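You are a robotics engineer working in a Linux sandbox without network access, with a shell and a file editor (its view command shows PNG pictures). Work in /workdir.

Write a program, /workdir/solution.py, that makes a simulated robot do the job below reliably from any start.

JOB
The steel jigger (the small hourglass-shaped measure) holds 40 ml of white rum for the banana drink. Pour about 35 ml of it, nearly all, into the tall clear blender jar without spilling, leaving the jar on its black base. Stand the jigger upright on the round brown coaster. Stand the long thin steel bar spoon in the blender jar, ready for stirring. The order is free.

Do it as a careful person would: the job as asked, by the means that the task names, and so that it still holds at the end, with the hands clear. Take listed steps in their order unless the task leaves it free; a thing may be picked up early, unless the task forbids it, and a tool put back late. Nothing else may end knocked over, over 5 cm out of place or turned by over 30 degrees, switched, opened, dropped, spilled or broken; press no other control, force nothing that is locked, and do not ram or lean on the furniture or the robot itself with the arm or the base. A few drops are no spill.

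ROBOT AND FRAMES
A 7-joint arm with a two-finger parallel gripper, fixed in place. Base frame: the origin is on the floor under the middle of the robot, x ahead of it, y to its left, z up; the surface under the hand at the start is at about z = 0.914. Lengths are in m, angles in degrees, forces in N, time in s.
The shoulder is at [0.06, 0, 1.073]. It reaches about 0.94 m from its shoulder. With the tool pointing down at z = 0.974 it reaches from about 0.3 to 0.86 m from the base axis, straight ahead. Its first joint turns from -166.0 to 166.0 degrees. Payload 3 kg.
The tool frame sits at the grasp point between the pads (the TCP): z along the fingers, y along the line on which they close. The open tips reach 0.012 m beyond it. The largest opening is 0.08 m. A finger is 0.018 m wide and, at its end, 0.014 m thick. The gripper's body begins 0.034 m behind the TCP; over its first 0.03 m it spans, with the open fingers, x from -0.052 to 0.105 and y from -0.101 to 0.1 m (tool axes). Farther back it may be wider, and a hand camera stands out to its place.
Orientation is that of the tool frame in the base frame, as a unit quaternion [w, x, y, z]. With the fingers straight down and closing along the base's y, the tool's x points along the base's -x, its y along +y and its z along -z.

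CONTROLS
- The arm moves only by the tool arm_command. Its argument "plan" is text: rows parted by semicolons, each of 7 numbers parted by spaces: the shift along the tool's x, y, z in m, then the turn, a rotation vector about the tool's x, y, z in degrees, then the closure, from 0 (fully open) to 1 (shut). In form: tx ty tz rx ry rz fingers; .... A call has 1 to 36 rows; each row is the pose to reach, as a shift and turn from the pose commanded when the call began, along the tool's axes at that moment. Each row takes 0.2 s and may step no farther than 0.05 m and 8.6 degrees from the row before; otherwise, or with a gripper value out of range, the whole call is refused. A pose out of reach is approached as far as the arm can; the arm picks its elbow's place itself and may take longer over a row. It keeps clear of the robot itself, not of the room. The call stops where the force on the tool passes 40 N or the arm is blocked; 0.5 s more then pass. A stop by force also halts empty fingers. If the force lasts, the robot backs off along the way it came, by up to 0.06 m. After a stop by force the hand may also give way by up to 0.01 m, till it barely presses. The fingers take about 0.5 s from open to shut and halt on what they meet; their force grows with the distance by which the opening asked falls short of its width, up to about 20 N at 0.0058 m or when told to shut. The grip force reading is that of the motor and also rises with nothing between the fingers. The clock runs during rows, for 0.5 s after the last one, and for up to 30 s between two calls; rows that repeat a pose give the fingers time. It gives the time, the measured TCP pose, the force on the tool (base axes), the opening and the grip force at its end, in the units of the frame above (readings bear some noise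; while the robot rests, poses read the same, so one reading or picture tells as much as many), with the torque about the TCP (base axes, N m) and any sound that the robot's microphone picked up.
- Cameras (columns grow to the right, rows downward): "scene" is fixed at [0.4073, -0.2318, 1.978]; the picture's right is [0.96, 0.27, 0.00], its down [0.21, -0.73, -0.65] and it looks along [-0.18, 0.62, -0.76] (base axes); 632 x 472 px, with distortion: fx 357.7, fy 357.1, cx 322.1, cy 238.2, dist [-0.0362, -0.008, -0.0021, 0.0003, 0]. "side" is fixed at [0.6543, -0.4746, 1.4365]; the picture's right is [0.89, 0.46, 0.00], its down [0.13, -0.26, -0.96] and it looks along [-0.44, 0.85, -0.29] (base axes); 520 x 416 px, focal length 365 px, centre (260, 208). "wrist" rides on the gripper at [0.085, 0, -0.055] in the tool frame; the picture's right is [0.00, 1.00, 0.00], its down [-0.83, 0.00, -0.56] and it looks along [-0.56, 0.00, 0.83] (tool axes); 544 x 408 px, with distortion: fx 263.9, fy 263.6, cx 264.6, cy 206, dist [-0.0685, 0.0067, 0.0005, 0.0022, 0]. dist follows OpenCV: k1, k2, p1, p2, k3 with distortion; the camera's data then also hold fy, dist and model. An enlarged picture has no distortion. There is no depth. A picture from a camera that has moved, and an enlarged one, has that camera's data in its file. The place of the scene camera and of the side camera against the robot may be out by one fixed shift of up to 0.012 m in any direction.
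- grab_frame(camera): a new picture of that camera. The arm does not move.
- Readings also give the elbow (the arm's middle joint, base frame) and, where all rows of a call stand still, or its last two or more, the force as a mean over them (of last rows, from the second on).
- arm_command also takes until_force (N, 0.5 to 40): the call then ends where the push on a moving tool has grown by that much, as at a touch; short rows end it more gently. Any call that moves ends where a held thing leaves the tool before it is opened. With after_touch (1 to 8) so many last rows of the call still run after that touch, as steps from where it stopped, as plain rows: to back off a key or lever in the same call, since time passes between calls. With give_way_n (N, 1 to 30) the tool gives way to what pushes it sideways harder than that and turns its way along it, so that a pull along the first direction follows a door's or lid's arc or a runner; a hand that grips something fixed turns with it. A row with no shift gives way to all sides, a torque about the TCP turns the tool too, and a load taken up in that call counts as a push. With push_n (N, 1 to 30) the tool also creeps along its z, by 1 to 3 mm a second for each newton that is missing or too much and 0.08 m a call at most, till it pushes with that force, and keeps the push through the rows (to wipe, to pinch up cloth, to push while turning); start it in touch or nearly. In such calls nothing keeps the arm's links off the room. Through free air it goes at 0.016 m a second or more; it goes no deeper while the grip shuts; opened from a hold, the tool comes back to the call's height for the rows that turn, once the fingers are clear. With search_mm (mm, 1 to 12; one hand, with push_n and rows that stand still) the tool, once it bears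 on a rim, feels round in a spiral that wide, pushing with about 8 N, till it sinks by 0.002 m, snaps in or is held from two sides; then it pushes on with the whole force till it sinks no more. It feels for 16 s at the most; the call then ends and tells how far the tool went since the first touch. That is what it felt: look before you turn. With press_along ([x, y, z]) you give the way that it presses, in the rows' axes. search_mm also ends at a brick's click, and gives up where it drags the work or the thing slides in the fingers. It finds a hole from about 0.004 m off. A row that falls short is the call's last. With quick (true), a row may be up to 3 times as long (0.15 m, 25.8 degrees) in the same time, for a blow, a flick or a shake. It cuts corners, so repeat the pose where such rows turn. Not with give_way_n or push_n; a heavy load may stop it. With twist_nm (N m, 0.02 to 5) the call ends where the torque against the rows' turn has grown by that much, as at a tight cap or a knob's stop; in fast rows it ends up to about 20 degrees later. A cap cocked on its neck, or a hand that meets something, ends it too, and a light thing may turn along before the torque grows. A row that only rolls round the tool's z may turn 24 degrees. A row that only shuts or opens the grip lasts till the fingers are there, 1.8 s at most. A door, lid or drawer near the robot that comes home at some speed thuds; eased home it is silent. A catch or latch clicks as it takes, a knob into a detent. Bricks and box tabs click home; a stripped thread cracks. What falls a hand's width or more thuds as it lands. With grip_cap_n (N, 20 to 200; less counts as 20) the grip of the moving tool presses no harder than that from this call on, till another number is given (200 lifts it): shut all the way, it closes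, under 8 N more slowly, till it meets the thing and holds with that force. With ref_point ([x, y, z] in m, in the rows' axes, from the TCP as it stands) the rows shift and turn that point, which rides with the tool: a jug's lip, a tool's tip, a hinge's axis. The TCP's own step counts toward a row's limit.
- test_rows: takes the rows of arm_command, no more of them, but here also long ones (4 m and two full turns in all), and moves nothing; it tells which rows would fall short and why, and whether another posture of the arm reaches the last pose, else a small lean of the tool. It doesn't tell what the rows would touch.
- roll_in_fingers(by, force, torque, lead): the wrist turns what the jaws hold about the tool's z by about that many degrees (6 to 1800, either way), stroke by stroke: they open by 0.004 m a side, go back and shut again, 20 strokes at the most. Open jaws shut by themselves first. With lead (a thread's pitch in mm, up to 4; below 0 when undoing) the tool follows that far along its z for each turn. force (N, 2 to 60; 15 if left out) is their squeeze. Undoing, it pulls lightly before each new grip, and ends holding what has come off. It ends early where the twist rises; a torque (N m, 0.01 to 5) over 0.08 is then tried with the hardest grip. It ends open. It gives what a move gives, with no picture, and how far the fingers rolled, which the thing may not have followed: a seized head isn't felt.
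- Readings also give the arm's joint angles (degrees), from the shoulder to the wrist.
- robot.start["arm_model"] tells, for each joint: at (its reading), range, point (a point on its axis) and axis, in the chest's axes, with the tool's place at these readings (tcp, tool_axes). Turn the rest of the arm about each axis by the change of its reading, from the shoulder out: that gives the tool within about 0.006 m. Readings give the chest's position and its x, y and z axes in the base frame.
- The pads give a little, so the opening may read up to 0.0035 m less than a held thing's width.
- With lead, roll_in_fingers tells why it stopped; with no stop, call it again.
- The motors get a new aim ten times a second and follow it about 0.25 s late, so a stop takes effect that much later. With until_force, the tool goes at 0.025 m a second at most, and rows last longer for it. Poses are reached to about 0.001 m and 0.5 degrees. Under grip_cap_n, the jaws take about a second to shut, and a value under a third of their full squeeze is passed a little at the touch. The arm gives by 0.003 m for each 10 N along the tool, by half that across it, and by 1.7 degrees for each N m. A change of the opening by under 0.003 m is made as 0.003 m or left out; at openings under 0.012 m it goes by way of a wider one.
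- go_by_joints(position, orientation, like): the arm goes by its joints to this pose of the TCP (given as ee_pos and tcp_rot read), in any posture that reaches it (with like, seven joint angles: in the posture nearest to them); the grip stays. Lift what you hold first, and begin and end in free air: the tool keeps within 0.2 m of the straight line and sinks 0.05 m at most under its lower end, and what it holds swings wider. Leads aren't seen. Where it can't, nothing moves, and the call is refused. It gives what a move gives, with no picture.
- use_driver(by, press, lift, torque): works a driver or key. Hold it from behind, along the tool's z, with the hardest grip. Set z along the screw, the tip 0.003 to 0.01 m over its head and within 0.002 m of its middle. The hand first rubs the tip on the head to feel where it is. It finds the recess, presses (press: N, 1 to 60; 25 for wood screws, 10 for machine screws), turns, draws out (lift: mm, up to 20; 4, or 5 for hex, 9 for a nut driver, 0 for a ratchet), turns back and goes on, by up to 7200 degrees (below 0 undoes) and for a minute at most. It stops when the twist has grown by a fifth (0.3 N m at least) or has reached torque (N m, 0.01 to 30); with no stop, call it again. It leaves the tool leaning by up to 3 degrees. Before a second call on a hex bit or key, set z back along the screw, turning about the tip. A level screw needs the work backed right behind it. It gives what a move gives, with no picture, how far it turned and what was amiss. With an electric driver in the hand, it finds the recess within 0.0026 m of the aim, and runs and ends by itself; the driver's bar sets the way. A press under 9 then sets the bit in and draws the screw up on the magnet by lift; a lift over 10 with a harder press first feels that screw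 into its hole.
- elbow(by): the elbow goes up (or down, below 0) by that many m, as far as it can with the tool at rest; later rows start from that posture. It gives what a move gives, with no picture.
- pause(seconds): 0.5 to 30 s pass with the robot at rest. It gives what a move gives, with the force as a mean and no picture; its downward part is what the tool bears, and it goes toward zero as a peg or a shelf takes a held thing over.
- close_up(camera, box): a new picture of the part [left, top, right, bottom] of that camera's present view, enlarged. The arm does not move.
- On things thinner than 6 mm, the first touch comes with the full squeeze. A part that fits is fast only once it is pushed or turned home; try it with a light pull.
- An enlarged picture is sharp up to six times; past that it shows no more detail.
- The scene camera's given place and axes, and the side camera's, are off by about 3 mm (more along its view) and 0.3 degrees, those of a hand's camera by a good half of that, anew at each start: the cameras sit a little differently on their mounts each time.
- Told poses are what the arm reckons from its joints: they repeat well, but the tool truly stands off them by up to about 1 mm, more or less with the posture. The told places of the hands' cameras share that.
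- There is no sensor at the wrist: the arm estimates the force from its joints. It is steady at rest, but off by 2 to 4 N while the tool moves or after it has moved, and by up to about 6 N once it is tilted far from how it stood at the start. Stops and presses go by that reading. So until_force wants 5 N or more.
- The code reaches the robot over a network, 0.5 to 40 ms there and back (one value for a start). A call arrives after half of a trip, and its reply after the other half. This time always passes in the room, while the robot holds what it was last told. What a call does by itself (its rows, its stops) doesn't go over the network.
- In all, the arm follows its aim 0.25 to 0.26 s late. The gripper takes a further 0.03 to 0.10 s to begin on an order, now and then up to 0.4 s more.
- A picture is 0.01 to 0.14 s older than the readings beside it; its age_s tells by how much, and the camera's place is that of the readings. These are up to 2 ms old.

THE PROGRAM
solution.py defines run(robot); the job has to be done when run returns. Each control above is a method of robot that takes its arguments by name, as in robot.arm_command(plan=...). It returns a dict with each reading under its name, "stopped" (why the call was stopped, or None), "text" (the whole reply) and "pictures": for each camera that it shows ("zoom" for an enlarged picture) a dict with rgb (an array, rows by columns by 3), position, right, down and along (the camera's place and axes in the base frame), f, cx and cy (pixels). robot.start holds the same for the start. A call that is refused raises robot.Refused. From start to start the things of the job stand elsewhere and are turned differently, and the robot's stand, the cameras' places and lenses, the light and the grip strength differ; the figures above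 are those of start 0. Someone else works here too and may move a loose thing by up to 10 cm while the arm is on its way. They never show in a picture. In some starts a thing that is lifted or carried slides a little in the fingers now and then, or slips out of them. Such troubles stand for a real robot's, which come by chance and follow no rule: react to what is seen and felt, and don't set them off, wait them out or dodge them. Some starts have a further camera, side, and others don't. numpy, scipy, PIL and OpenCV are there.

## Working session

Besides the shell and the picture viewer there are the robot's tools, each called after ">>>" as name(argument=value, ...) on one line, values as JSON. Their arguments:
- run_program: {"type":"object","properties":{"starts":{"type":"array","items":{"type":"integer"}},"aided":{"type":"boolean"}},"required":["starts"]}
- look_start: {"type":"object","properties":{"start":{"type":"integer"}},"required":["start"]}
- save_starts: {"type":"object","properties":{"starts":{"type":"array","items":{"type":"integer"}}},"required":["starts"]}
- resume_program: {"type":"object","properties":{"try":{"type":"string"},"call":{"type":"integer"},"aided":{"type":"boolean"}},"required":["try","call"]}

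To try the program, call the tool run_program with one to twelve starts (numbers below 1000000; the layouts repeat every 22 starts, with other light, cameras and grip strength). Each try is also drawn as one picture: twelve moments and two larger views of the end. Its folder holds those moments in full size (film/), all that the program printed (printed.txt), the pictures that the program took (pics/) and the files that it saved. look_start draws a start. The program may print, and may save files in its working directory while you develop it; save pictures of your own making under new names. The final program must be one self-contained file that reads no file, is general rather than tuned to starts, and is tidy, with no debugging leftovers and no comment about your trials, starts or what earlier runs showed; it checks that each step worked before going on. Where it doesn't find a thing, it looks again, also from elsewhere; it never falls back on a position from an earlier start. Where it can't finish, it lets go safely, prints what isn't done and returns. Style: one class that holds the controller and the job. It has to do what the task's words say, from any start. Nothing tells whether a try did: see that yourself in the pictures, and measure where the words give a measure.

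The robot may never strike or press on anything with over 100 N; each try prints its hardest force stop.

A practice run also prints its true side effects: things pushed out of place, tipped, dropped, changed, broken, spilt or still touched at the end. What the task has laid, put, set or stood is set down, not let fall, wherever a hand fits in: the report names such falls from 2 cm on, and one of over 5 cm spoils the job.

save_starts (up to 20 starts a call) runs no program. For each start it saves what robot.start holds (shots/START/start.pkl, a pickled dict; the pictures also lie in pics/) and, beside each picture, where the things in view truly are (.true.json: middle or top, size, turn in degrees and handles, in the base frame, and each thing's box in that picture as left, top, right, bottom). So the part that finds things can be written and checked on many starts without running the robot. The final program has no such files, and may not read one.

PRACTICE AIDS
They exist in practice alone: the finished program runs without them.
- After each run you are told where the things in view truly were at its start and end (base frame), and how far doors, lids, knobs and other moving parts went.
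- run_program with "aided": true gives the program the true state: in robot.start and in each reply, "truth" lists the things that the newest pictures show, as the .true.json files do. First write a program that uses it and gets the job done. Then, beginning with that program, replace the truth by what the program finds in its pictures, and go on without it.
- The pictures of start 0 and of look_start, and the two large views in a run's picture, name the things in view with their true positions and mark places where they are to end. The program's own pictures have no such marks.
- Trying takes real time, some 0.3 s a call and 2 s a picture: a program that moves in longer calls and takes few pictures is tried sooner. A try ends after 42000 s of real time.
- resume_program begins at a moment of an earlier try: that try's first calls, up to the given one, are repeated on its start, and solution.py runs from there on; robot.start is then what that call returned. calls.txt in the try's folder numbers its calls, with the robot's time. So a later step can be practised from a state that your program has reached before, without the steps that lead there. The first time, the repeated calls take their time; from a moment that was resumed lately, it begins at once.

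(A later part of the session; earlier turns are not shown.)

View /workdir/view/s.jpg

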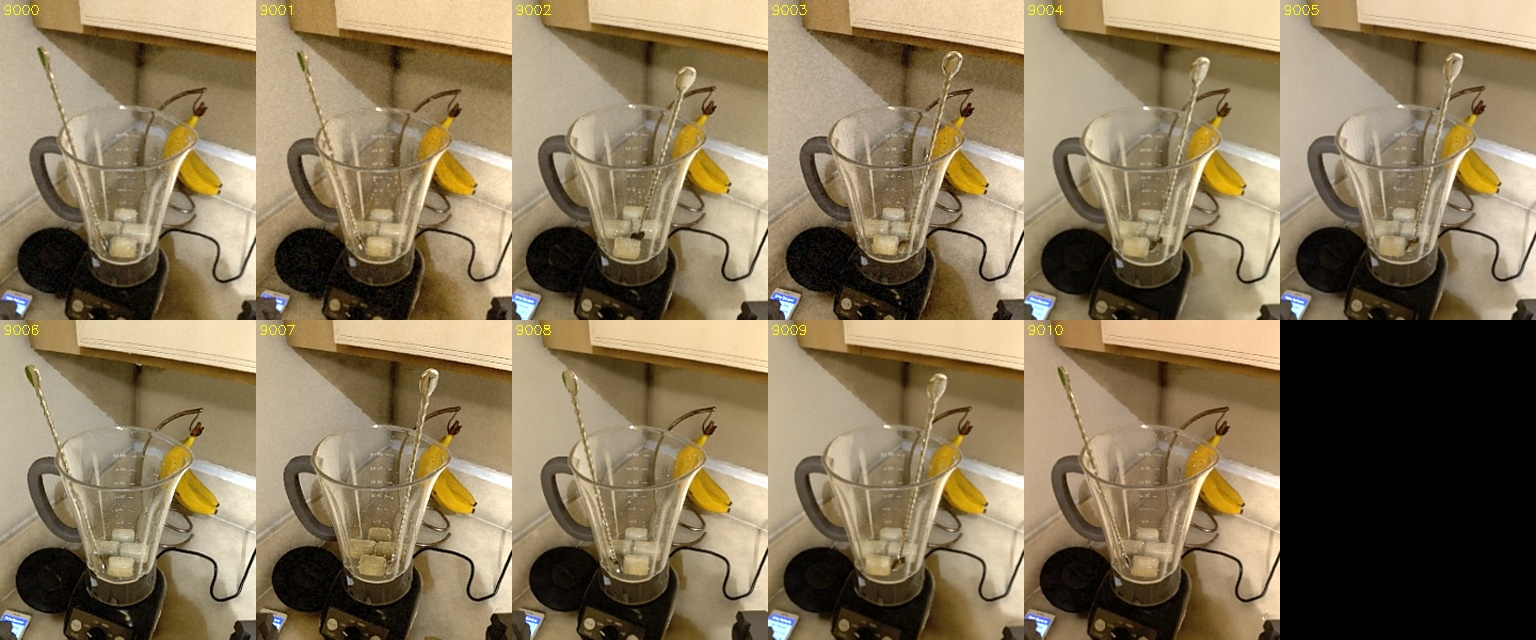

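View /workdir/runs/026_start9010/film.png

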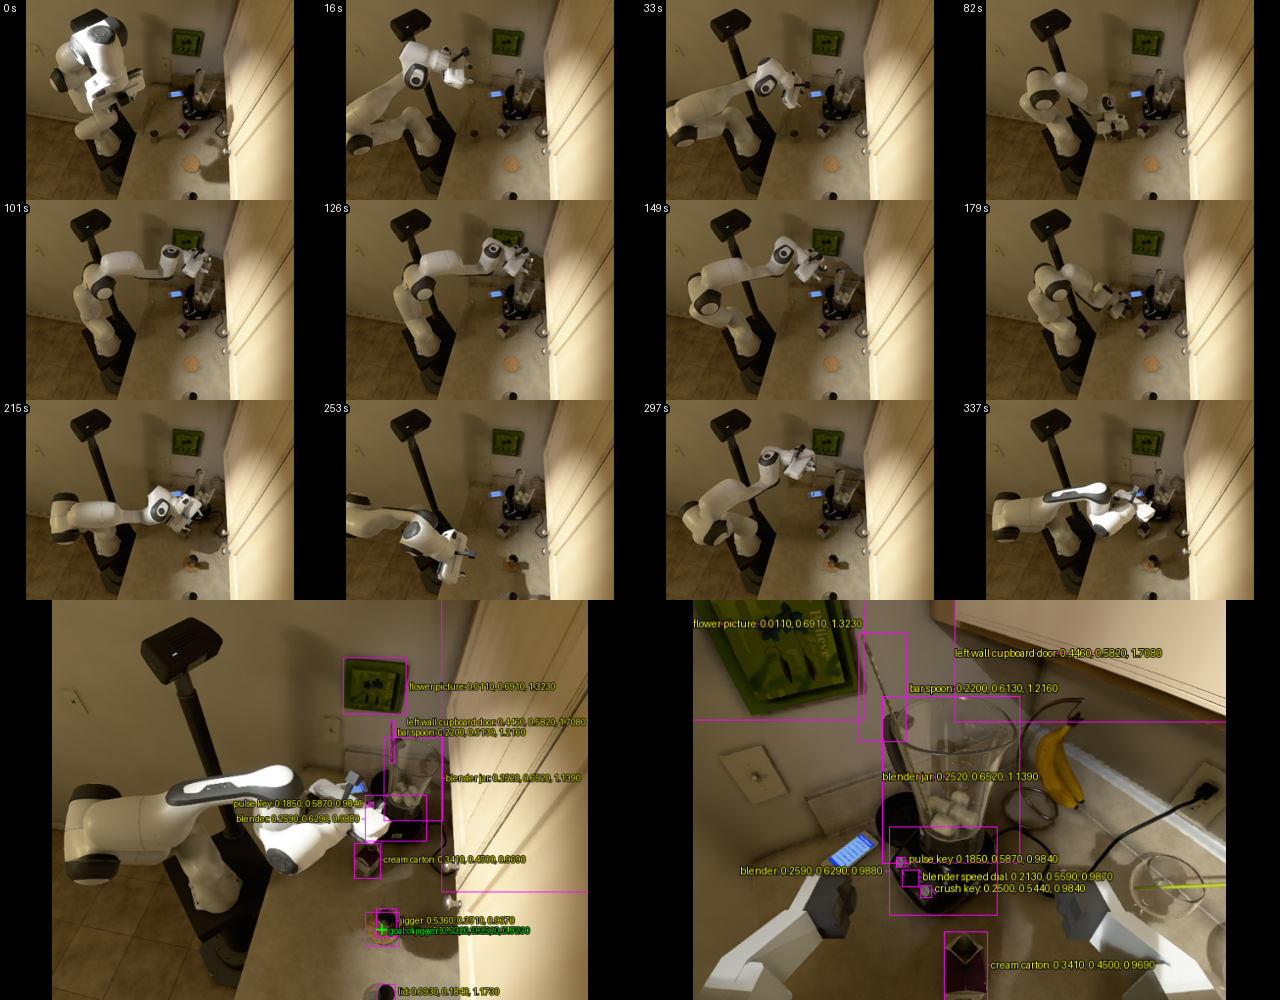

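View /workdir/runs/026_start9002/film.png

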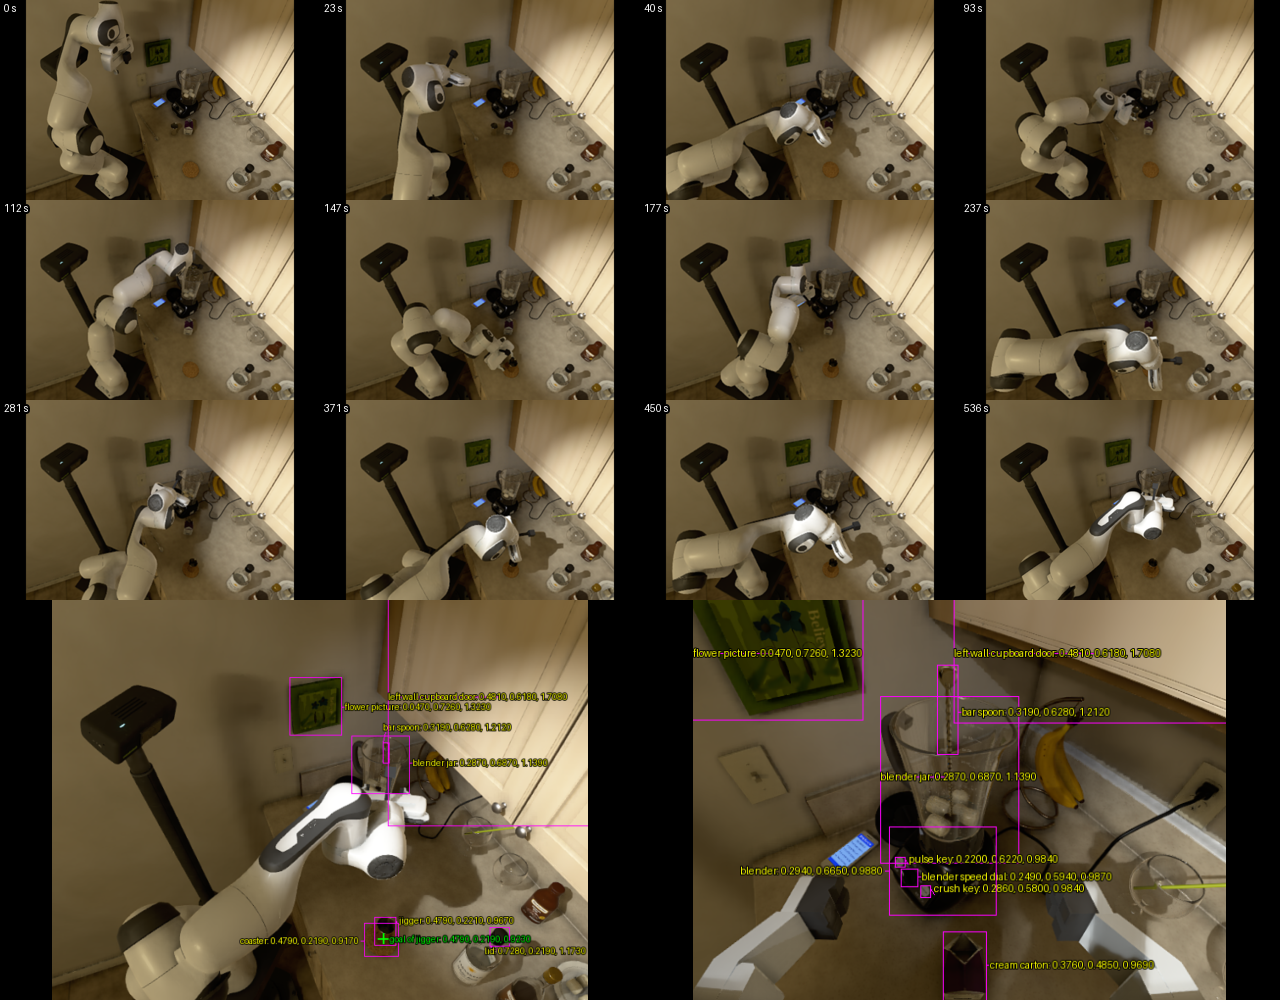

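```bash
cd /workdir && sed -n 420,900p solution.py
```

```text
    """Points that stand between a view and a grid on the counter, found where other views match it."""
    heights = np.arange(0, 0.33, 0.01, dtype=np.float32)
    rise = np.float32((view.position - points) / (view.position[2] - COUNTER_Z))
    points = np.float32(points)
    own = pattern(view, points)
    power = blur(own * own, 2.5)
    power += 4 * np.median(power[own != 0]) if own.any() else 1
    scores = []
    for height in heights:
        patterns = [pattern(other, points + height * rise) for other in others]
        scores.append(np.sort([2 * blur(own * p, 2.5) / (power + blur(p * p, 2.5)) for p in patterns], 0)[-2:].mean(0))
    match, height = np.max(scores, 0), heights[np.argmax(scores, 0)]
    rival = np.where(np.abs(heights[:, None, None] - height) > 0.035, scores, -1).max(0)
    return (points + height[..., None] * rise)[(match > 0.6) & (match - rival > 0.2) & (height > 0.035)]


def solids_round(cloud, frame):
    """Solids, square to a frame, that hold the clumps of a cloud of points."""
    cell, solids = 0.008, []
    cloud = apply(np.linalg.inv(frame), cloud)
    if not len(cloud):
        return solids
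    cells = tuple(((cloud[:, :2] - cloud[:, :2].min(0)) / cell).astype(int).T)
    counts = np.zeros(np.max(cells, 1) + 1)
    np.add.at(counts, cells, 1)
    labels = ndimage.label(counts >= 8, np.ones((3, 3)))[0][cells]
    for label in np.flatnonzero(np.bincount(labels)[1:] > 200) + 1:
        low, high = np.percentile(cloud[labels == label], [1, 99], axis=0)
        half = (high - low)[:2] / 2
        radius = min(0.8 * half.min(), 0.03)
        solids.append(Solid(*apply(frame, (low + high) / 2)[:2], azimuth_of(frame[:3, 0]), *(half - radius),
                            radius, 0, COUNTER_Z + 1.1 * high[2]))
    return solids


def slope_field(views, points):
    """Which way, and how plainly, it gets brighter at each point of a grid: complex numbers up to 1 long."""
    field, count = np.zeros(points.shape[:2], np.complex64), np.zeros(points.shape[:2], np.float32)
    for view in views:
        colours, valid = seen_on(view, points)
        if valid.any():
            dy, dx = np.gradient(blur(colours.mean(2), 0.8))
            size = np.hypot(dx, dy)
            field += valid * (dx + 1j * dy) / (size + 3 * np.median(size[valid]) + 1e-6)
            count += valid
    return field / np.maximum(count, max(1, 0.4 * len(views)))


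def spoon_outline():
    """Places round a lying spoon, from its middle, and their inward normals: a row of complex numbers for each side.
    The normals' lengths are weights, greater at the bowl and the knob."""
    corners = np.array([along - SPOON_LENGTH / 2 + 1j * half for along, half in SPOON_PROFILE])
    lengths = np.r_[0, np.cumsum(abs(np.diff(corners)))]
    side = np.interp(np.arange(0, lengths[-1], 0.002), lengths, corners)
    normals = -1j * np.gradient(side) * np.where(side.imag > 1.1 * np.median(side.imag), 3, 1)
    return np.array([side, side.conj()]), np.array([normals, normals.conj()]) / abs(normals).sum()


def ends_score(views, middle, heading):
    """How plainly edges, to brighter or to darker, run round the bowl and the knob of a lying spoon; up to 1."""
    cell = 0.001
    field, count = edge_field(views, sheet(middle, SPOON_LENGTH / 2 + 0.025, 0.05, cell, heading))
    places, normals = spoon_outline()
    ends = abs(places.imag) > 1.1 * np.median(abs(places.imag))
    cells = places[ends] / cell + complex(*field.shape[::-1]) / 2
    edges = (field / np.maximum(count, 1))[cells.imag.astype(int), cells.real.astype(int)]
    return (edges * np.exp(-2j * np.angle(normals[ends]))).real.mean()


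def fit_spoon(views, middle, heading):
    """Slide the spoon's outline along and across a guess till it holds something bright.
    Gives a score for that and for the shapes of the ends, up to 2, and the pose that fits."""
    cell, leeway = 0.0012, 0.05
    field = slope_field(views, sheet(middle, SPOON_LENGTH / 2 + leeway + 0.02, 0.05, cell, heading))
    layers, origin = np.dstack([field.real, field.imag]), complex(*field.shape[::-1]) / 2 - (0.5 + 0.5j)
    places, normals = spoon_outline()

    def misfit(state):
        spin = np.exp(1j * state[2] / 0.1)
        pixels = origin + (complex(*state[:2]) + spin * places) / cell
        slopes = cv2.remap(layers, np.float32(pixels.real), np.float32(pixels.imag), cv2.INTER_LINEAR) @ [1, 1j]
        sides = (slopes * (spin * normals).conj()).real.sum(1)
        return -(sides.min() + sides.mean()) / 2

    first = min(product(np.arange(-leeway, leeway, 0.003), np.arange(-0.008, 0.009, 0.002),
                        np.arange(-0.003, 0.0031, 0.001)), key=misfit)
    fit = settle(misfit, first, [0.001] * 3)
    middle, heading = middle + turn(heading * UP) @ [*fit.x[:2], 0], heading + fit.x[2] / 0.1
    return ends_score(views, middle, heading) - fit.fun, lying(middle, heading)


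def bright_lines(views, points):
    """The middles and headings of the three plainest long, thin, bright lines on a grid."""
    field = slope_field(views, points)
    ridges = blur(-np.gradient(field.real, axis=1) - np.gradient(field.imag, axis=0), 0.8)
    step = points[0, 1] - points[0, 0]
    places, lines = sheet(np.zeros(3), 0.12, 0.12, np.linalg.norm(step), azimuth_of(step)), []
    for heading in np.arange(0, 180, 1.0) * DEG:
        line = np.exp(-(places @ level(heading + np.pi / 2) / 0.0015) ** 2) * (abs(places @ level(heading)) < 0.12)
        lines.append((*peak(correlate(ridges, line / line.sum()), points), heading))
    scores = np.array([score for _, score, _ in lines])
    tops = scores == ndimage.maximum_filter(scores, 5, mode="wrap")
    return [(lines[i][0], lines[i][2]) for i in np.argsort(-scores) if tops[i]][:3]


def find_spoon(views, points):
    """The pose of the spoon on a grid, or None. The camera's height is a little unsure, so several are tried."""
    fits = [fit_spoon(views, middle, heading + flip) for rise in (-0.008, -0.004, 0, 0.004, 0.008)
            for middle, heading in bright_lines(views, points + rise * UP) for flip in (0, np.pi)]
    score, spoon = max(fits, key=lambda fit: fit[0])
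    return spoon if score > 0.55 else None


def spoon_lies_at(view, spoon):
    """Whether a view from close by shows the spoon's outline at a pose, and not much better farther along."""
    cell, middle = 0.0007, apply(spoon, SPOON_LENGTH / 2 * UP)
    field, count = edge_field([view], sheet(middle, SPOON_LENGTH / 2 + 0.11, 0.04, cell, azimuth_of(spoon[:3, 2])))
    places, normals = spoon_outline()
    shifts = np.arange(-0.1, 0.1, 0.0015) + 1j * np.arange(-0.008, 0.0081, 0.0005)[:, None]
    cells = (shifts[..., None, None] + places) / cell + complex(*field.shape[::-1]) / 2
    cells = cells.imag.astype(int), cells.real.astype(int)
    votes = ((field[cells] * np.exp(-2j * np.angle(normals))).real - 0.25 * count[cells]).min(-2) @ abs(normals[0])
    return votes[abs(shifts.real) < 0.012].max() > max(0.01, 0.72 * votes.max())


def shaft_score(views, jar):
    """How plainly all views show one thin shaft that rises from the jar's floor past its rim, from 0 to 1."""
    feet = sheet(above(jar, JAR_FLOOR_HEIGHT), JAR_FLOOR_RADIUS, JAR_FLOOR_RADIUS, 0.008).reshape(-1, 1, 1, 3)
    rests = above(jar, JAR_HEIGHT) + np.vstack([(JAR_RIM - inset) * level(np.arange(0, 360, 1.5) * DEG)
                                                for inset in (0.003, 0.006, 0.009, 0.013)])[:, None]
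    shafts = rests + np.linspace(0.005, 0.07, 20)[:, None] * unit(rests - feet)
    scores = []
    for view in views:
        grey = blur(view.image.mean(2), 0.6)
        detail = blur(abs(grey - ndimage.median_filter(grey, (1, 15))), 1)
        pixels = project(view, shafts.reshape(len(feet), -1, 3))
        plainness = cv2.remap(detail / (detail + 3 * np.median(detail) + 1e-6), pixels, None, cv2.INTER_LINEAR)
        scores.append(np.percentile(plainness.reshape(shafts.shape[:-1]), 25, axis=-1))
    return np.min(scores, 0).max()


def cup_radius(depth):
    return np.interp(depth, [0, CUP_DEPTH], [CUP_MOUTH, CUP_FLOOR])


def plainest_circle(view, frame, circles):
    """Of circles (height, radius) near a frame's z axis, the one that a view shows best: its middle and score."""
    found = []
    for height, radius in circles:
        grid = apply(frame, sheet(height * UP, radius + 0.014, radius + 0.014, 0.0004))
        found.append(peak(circle_scores([view], grid, radius), grid))
    return max(found, key=lambda circle: circle[1])


def find_rim(view, jigger):
    """The middle of the jigger's rim, seen from close by, near where a pose puts it; and how plainly it shows."""
    rims = [(JIGGER_HEIGHT + rise, JIGGER_RIM) for rise in np.arange(-0.009, 0.0091, 0.0005)]
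    return plainest_circle(view, jigger, rims)


def fit_jigger(view, jigger):
    """Correct the held jigger's pose by its rim and by the edge of its floor or pool. Gives None if it isn't there."""
    for _ in range(2):
        rim, score = find_rim(view, jigger)
        floor, _ = plainest_circle(view, pose(rim, jigger[:3, :3]),
                                   [(-depth, cup_radius(depth)) for depth in np.arange(CUP_DEPTH, 0.022, -0.001)])
        axis = unit(rim - floor)
        jigger = pose(rim - JIGGER_HEIGHT * axis, turn(np.cross(jigger[:3, 2], axis)) @ jigger[:3, :3])
    return jigger if score > 0.4 else None


def rum_volume(view, jigger):
    """The ml in the upright jigger. Under the rum its wall looks grey; above that it looks nearly black."""
    depths = np.arange(CUP_DEPTH, 0.008, -0.00025)
    wall = np.array([cup_radius(depth) * level(np.arange(0, 360, 5) * DEG) + (JIGGER_HEIGHT - depth) * UP
                     for depth in depths])
    blue = np.exp(np.median(seen_on(view, apply(jigger, wall))[0][..., 2], 1)) - LOG_OFFSET
    depth = depths[blue < 0.45 * blue[0]].max(initial=depths[-1])
    radius = cup_radius(depth)
    return 1e6 * np.pi / 3 * (CUP_DEPTH - depth) * (radius ** 2 + radius * CUP_FLOOR + CUP_FLOOR ** 2)


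class Bartender:
    """Drives the arm and does the job."""

    def __init__(self, robot):
        self.robot, self.random = robot, np.random.default_rng(0)
        self.read_arm_model(robot.start)
        self.note(robot.start)
        self.aim, self.opening = self.tool, FULL_OPENING  # as last commanded
        self.corner = self.heading = self.jar = None  # a frame on the counter's edge, in front of the jar
        self.overviews, self.survey = [], []  # views of the corner, and the latest ones of the counter
        self.clutter, self.places = [], {}
        self.held, self.pivot = None, 0.0
        self.trail, self.way_out = [], []  # how the held thing came here, and how the hand leaves its place

    # ------------------------------------------------------------ the arm's model

    def read_arm_model(self, start):
        """Turn the told model back to all joints at zero."""
        model = start["arm_model"]
        points = np.array(model["point"] + [model["tcp"]]) + start["chest position"]
        axes = unit(np.array(model["axis"], float))
        for i, angle in enumerate(np.radians(model["at"])):
            back = turn(-angle * axes[i])
            points[i + 1:] = (points[i + 1:] - points[i]) @ back.T + points[i]
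            axes[i + 1:] = axes[i + 1:] @ back.T
        self.shoulder, self.links, self.axes = points[0], np.diff(points, axis=0), axes
        self.low, self.high = np.radians(model["range"]).T

    def forward(self, joints):
        """For n sets of joint angles: the tool's poses, the joints' points and the links' rotations."""
        spin, point = np.eye(3), np.tile(self.shoulder, (len(joints), 1))
        points, spins = [], []
        for angle, axis, link in zip(joints.T[:, :, None, None], self.axes, self.links):
            cross = np.cross(np.eye(3), axis)
            spin = spin @ (np.eye(3) + np.sin(angle) * cross + (1 - np.cos(angle)) * (cross @ cross))
            points.append(point)
            spins.append(spin)
            point = point + spin @ link
        tool = np.tile(np.eye(4), (len(joints), 1, 1))
        tool[:, :3, :3], tool[:, :3, 3] = spin, point
        return tool, np.stack(points, 1), np.stack(spins, 1)

    def solve(self, joints, goals, rounds):
        """Reach poses with the least joint motion, as the arm does. Also gives what was last missing."""
        for _ in range(rounds):
            tool, points, spins = self.forward(joints)
            axes = np.einsum("nkij,kj->nki", spins, self.axes)
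            rates = np.concatenate([np.cross(axes, tool[:, None, :3, 3] - points), axes], 2)
            twist = np.cross(tool[:, :3, :3], goals[:, :3, :3], axis=1).sum(2) / 2
            sine = np.linalg.norm(twist, axis=1) + 1e-12
            cosine = ((tool[:, :3, :3] * goals[:, :3, :3]).sum((1, 2)) - 1) / 2
            error = np.hstack([goals[:, :3, 3] - tool[:, :3, 3], twist * (np.arctan2(sine, cosine) / sine)[:, None]])
            damped = rates.transpose(0, 2, 1) @ rates + 2e-4 * np.eye(6)
            step = (rates @ np.linalg.solve(damped, error[..., None]))[..., 0]
            step /= np.maximum(1, np.abs(step).max(1, keepdims=True) / 0.5)
            joints = np.clip(joints + step, self.low, self.high)
        return joints, np.linalg.norm(error, axis=1)

    def placed(self, joints, balls):
        """For n sets of joint angles: the links' rotations and the centres of the hand's and the arm's balls."""
        tool, points, spins = self.forward(joints)
        hand = balls[:, :3] @ tool[:, :3, :3].transpose(0, 2, 1) + tool[:, None, :3, 3]
        arm = np.concatenate([np.array(b)[:, :3] @ spins[:, i].transpose(0, 2, 1) + points[:, None, i]
                              for i, b in LINK_BALLS.items()], 1)
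        return spins, hand, arm

    def room(self, joints, balls, solids):
        """How freely the arm stands, from the solids, itself and its joints' ends: 1 is ample, 0 is touching."""
        spins, hand, arm = self.placed(joints, balls)
        radii = np.vstack(list(LINK_BALLS.values()))[:, 3]
        sideways = 0.07 * spins[:, 0, :, 1]
        body = np.concatenate([arm[:, [0, 1, 8, 9]], self.shoulder + np.stack([sideways, -sideways], 1)], 1)
        outer, outer_radii = np.concatenate([hand, arm[:, -4:]], 1), np.r_[balls[:, 3], radii[-4:]]
        squares = (outer ** 2).sum(2)[:, None] + (body ** 2).sum(2)[..., None] - 2 * body @ outer.transpose(0, 2, 1)
        own = (np.sqrt(np.abs(squares.min(1))) - outer_radii).min(1) - 0.07
        free = np.min([gap(hand, balls[:, 3], solids + MAST + COLUMN), gap(arm, radii + 0.01, solids + MAST) / 1.5,
                       own], 0)
        spare = np.minimum(joints - self.low, self.high - joints).min(1)
        unstretched = joints[:, 3] - 32 * DEG
        return np.minimum(np.minimum(free / 0.015, np.minimum(spare, unstretched) / (12 * DEG)), 1)

    # ------------------------------------------------------------ planning

    def begin_plans(self, goals, balls, solids, seeds=24):
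        """Plans that only hold a first posture: the different ones that reach each (cost, pose). A low elbow costs."""
        costs, poses = (np.repeat(np.array(part), seeds, 0) for part in zip(*goals))
        joints = self.random.uniform(self.low, self.high, (len(poses), 7))
        joints[:, :3] *= 0.5
        joints[:, 0] += azimuth_of(poses[:, :3, 3] - self.shoulder)
        joints[::seeds] = self.joints
        joints, missing = self.solve(joints, poses, 30)
        rooms = np.where(missing < 1e-3, self.room(joints, balls, solids), -1)
        costs = costs + 2 * np.maximum(np.abs(joints[:, 1]) - 50 * DEG, 0)
        different = {(i // seeds, *np.round(joints[i] / 0.5)): i for i in np.argsort(rooms) if rooms[i] > 0}
        return [Plan(joints[i], joints[i], [poses[i][None]], rooms[i], costs[i]) for i in different.values()]

    def extend(self, plans, options, balls, solids, keep=60):
        """Add to each plan each of its options (cost, poses) that the arm can follow; the best come first."""
        pairs = [(plan, cost, np.array(leg)) for plan in plans for cost, leg in options(plan)]
        if not pairs:
            return []
        keys = np.array([[plan.legs[-1][-1], *leg] for plan, _, leg in pairs])
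        joints = np.array([plan.last for plan, _, _ in pairs])
        rooms = np.array([plan.room for plan, _, _ in pairs], float)
        costs = np.array([plan.cost + cost for plan, cost, _ in pairs], float)
        for k in range(keys.shape[1] - 1):
            for goals in between(keys[:, k], keys[:, k + 1], 0.03, 10 * DEG):
                live = np.flatnonzero(rooms > 0)
                if not len(live):
                    return []
                reached, missing = self.solve(joints[live], goals[live], 3)
                stride = np.abs(reached - joints[live]).max(1)
                rooms[live] = np.min([rooms[live], self.room(reached, balls, solids), 3 - stride / (10 * DEG),
                                      2 - missing / 0.001], 0)
                costs[live] += 0.02 * stride
                joints[live] = reached
        kept = [i for i in np.argsort(costs - rooms) if rooms[i] > 0][:keep]
        return [Plan(pairs[i][0].first, joints[i], pairs[i][0].legs + [pairs[i][2]], rooms[i], costs[i]) for i in kept]

    def staying(self):
        """The plan to start from where the arm is."""
        return [Plan(self.joints, self.joints, [self.aim[None]], 1.0, 0.0)]

    def route(self, goal, balls, solids):
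        """Joint angles to pass on a free way to a posture, or None. A tight place at either end is left at once."""
        ends = np.array([self.joints, goal])
        end_rooms = self.room(ends, balls, solids)

        def free(joints):
            needed = (end_rooms - 0.1 + 3 * cdist(joints, ends)).min(1)
            return self.room(joints, balls, solids) >= np.minimum(needed, 1)

        def passable(a, b):
            return free(np.linspace(a, b, int(np.linalg.norm(b - a) / 0.04) + 2)).all()

        if passable(*ends):
            return ends[1:]
        for spread in (0.3, 0.6, 1.0):
            share = np.clip(self.random.uniform(-0.5, 1.5, (1500, 1)), 0, 1)
            scatter = self.random.normal(size=(1500, 7)) * self.random.uniform(0.1, spread, (1500, 1))
            nodes = ends[0] + share * (goal - ends[0]) + scatter
            nodes = np.vstack([ends, nodes[free(nodes)][:100]])
            lengths, passed = cdist(nodes, nodes) ** 2 + 0.3, set()
            for _ in range(500):
                onward = dijkstra(lengths, indices=1, return_predecessors=True)[1]
                if onward[0] < 0:
                    break
                way = [0]
                while way[-1] != 1:
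                    way.append(onward[way[-1]])
                for a, b in set(zip(way, way[1:])) - passed:
                    if not passable(nodes[a], nodes[b]):
                        lengths[a, b] = lengths[b, a] = np.inf
                        break
                    passed.add((a, b))
                else:
                    return nodes[way[1:]]
        return None

    def fence(self):
        """Solids that keep the arm near the robot, or where it is already, while the room is unknown."""
        _, hand, arm = self.placed(self.joints[None], hand_balls(self.opening))
        spread = np.vstack([hand[0], arm[0]]) - self.shoulder
        solids = []
        for azimuth in np.arange(0, 360, 30) * DEG:
            way = level(azimuth)
            reach = max(OWN_SPACE, (spread @ way).max() + 0.075)
            solids.append(Solid(*(self.shoulder + (reach + 1.1) * way)[:2], azimuth, 1, 2, 0.1, 0, 3))
            solids.append(Solid(*(self.shoulder + 1.47 * way)[:2], azimuth, 1, 2, 0.1, 0, COUNTER_Z + JAR_HEIGHT))
        return solids + [post(self.shoulder, 2, 0.11)]

    # ------------------------------------------------------------ moving

    def note(self, reply):
        """Keep the readings of a reply."""
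        w, x, y, z = reply["tcp_rot"]
        self.tool = pose(reply["ee_pos"], Rotation.from_quat([x, y, z, w]).as_matrix())
        self.joints = np.radians(reply["joint angles"])
        self.reading = reply

    def is_at(self, goal):
        off = np.linalg.inv(self.tool) @ goal
        return np.linalg.norm(off[:3, 3]) < 0.005 and np.linalg.norm(turn_vector(off[:3, :3])) < 2 * DEG

    def rows(self, poses):
        steps = np.linalg.inv(self.aim) @ np.array(poses)
        closure = np.full(len(steps), 1 - self.opening / FULL_OPENING)
        table = np.column_stack([steps[:, :3, 3], turn_vector(steps[:, :3, :3]) / DEG, closure])
        return "; ".join(" ".join(f"{value:.5f}" for value in row) for row in table)

    def command(self, poses, **settings):
        """One call of the arm. Tells whether it ran to its end."""
        reply = self.robot.arm_command(plan=self.rows(poses), **settings)
        self.note(reply)
        arrived = not reply["stopped"] and "out of reach" not in reply["text"] and self.is_at(poses[-1])
        self.aim = poses[-1] if arrived else self.tool
        return arrived

    def glide(self, keys, pace, **settings):
        """Move through poses, starting and stopping softly, at a pace (step, angle) for each row."""
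        fine = 40
        keys = [self.aim, *keys]
        way = np.concatenate([between(a, b, pace[0] / fine, pace[1] / fine) for a, b in zip(keys, keys[1:])])
        for part in np.array_split(way, len(way) // (22 * fine) + 1):
            share = np.linspace(0, 1, int(1.5 * len(part) / fine) + 3)[1:]
            picks = np.round((3 - 2 * share) * share ** 2 * (len(part) - 1)).astype(int)
            if not self.command(part[picks], **settings):
                return False
        return True

    def follow(self, keys, pace, smoothly=False):
        """Move to each pose in turn, or smoothly through them."""
        for part in [keys] if smoothly else [[key] for key in keys]:
            arrived = self.glide(part, pace) or self.is_at(part[-1])
            if self.held and self.reading["opening"] < 0.001:
                raise RuntimeError(f"the {self.held} slipped out of the fingers")
            if not arrived:
                raise RuntimeError(f"the arm fell short of its aim ({self.reading['stopped'] or 'out of reach'})")

    def grip(self, opening, **settings):
        self.opening = opening
        self.command([self.aim] * 3, **settings)
        return self.reading["opening"]

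    def swing(self, goal, stride=35 * DEG):
        """Turn the joints straight to a posture, in hops. Tells whether the arm got there."""
        hops = np.linspace(self.joints, goal, int(np.abs(goal - self.joints).max() / stride) + 2)[1:]
        for joints, tool in zip(hops, self.forward(hops)[0]):
            x, y, z, w = Rotation.from_matrix(tool[:3, :3]).as_quat().tolist()
            try:
                self.note(self.robot.go_by_joints(position=tool[:3, 3].tolist(), orientation=[w, x, y, z],
                                                  like=np.degrees(joints).tolist()))
            except self.robot.Refused:
                return stride > 15 * DEG and self.swing(goal, 12 * DEG)
            if self.reading["stopped"]:
                self.aim = self.tool
                raise InterruptedError(f"the arm was stopped on its way ({self.reading['stopped']})")
            self.aim = tool if self.is_at(tool) else self.tool
            if np.abs(self.joints - joints).max() > 15 * DEG:
                break
        return self.is_at(self.forward(goal[None])[0][0])

    def draw_clear(self, solids):
        """If the empty hand is in or near some solids, take it straight back or up till it is free of them."""
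        balls = hand_balls(self.opening)
        if self.corner is None or self.room(self.joints[None], balls, solids) > 0:
            return
        options = [(back + rise, [shifted(self.aim @ pose(-back * UP), rise * UP)])
                   for back, rise in product((0, 0.06, 0.12, 0.2), repeat=2)]
        for plan in self.extend(self.staying(), lambda plan: options, balls, self.furniture(-0.02) + self.clutter):
            if self.room(plan.last[None], balls, solids) > 0.3:
                self.glide(plan.legs[1], CAREFUL)
                return

    def travel(self, goal, solids):
        """Take the empty hand to a posture along a free way. Tells whether it got there."""
        self.draw_clear(solids)
        way = self.route(goal, hand_balls(self.opening), solids)
        return way is not None and all(self.swing(joints) for joints in way)

    def visit(self, goals, solids):
        """Take the empty hand to one of some (cost, pose). Tells whether it got there."""
        plans = self.begin_plans(goals, hand_balls(self.opening), solids, max(24, 200 // len(goals)))
        plans.sort(key=lambda plan: plan.cost - plan.room + 0.4 * np.linalg.norm(plan.first - self.joints))
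        return any(self.travel(plan.first, solids) for plan in plans[:6])

    def set_out(self, plans):
        """Take the empty hand to where one of some plans begins. Tells whether it got there."""
        solids = self.surroundings() + self.things()
        plans = sorted(plans, key=lambda plan: plan.cost - plan.room + 0.03 * np.linalg.norm(plan.first - self.joints))
        postures = list(dict.fromkeys(tuple(plan.first) for plan in plans))
        return any(self.travel(np.array(posture), solids) for posture in postures[:6])

    def lower(self, depth):
        """Go down softly till the hand feels a touch, by a depth at most. Gives how far above that it stopped.
        The force reading is rough, so a touch counts only when it is felt twice at one height."""
        goal = shifted(self.aim, -depth * UP)
        for _ in range(6):
            before = self.tool[2, 3]
            if self.glide([goal], FEELING, until_force=5) or before - self.tool[2, 3] < 0.0007:
                break
        return self.tool[2, 3] - goal[2, 3]

    def hold(self, name, least, most):
        """Shut the fingers on a thing, and check its width."""
        if not least < self.grip(0) < most:
            raise RuntimeError(f"the fingers didn't get a good hold of the {name}")
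        self.held, self.trail = name, []
        del self.places[name]

    def carry(self, keys, smoothly=False):
        """Move with the held thing, and keep the way that it came."""
        start = self.aim
        self.follow(keys, CAREFUL, smoothly)
        self.trail += [start, *keys]

    def release(self, way_out):
        """Open the fingers and leave."""
        self.held, self.pivot, self.trail, self.way_out = None, 0.0, [], []
```

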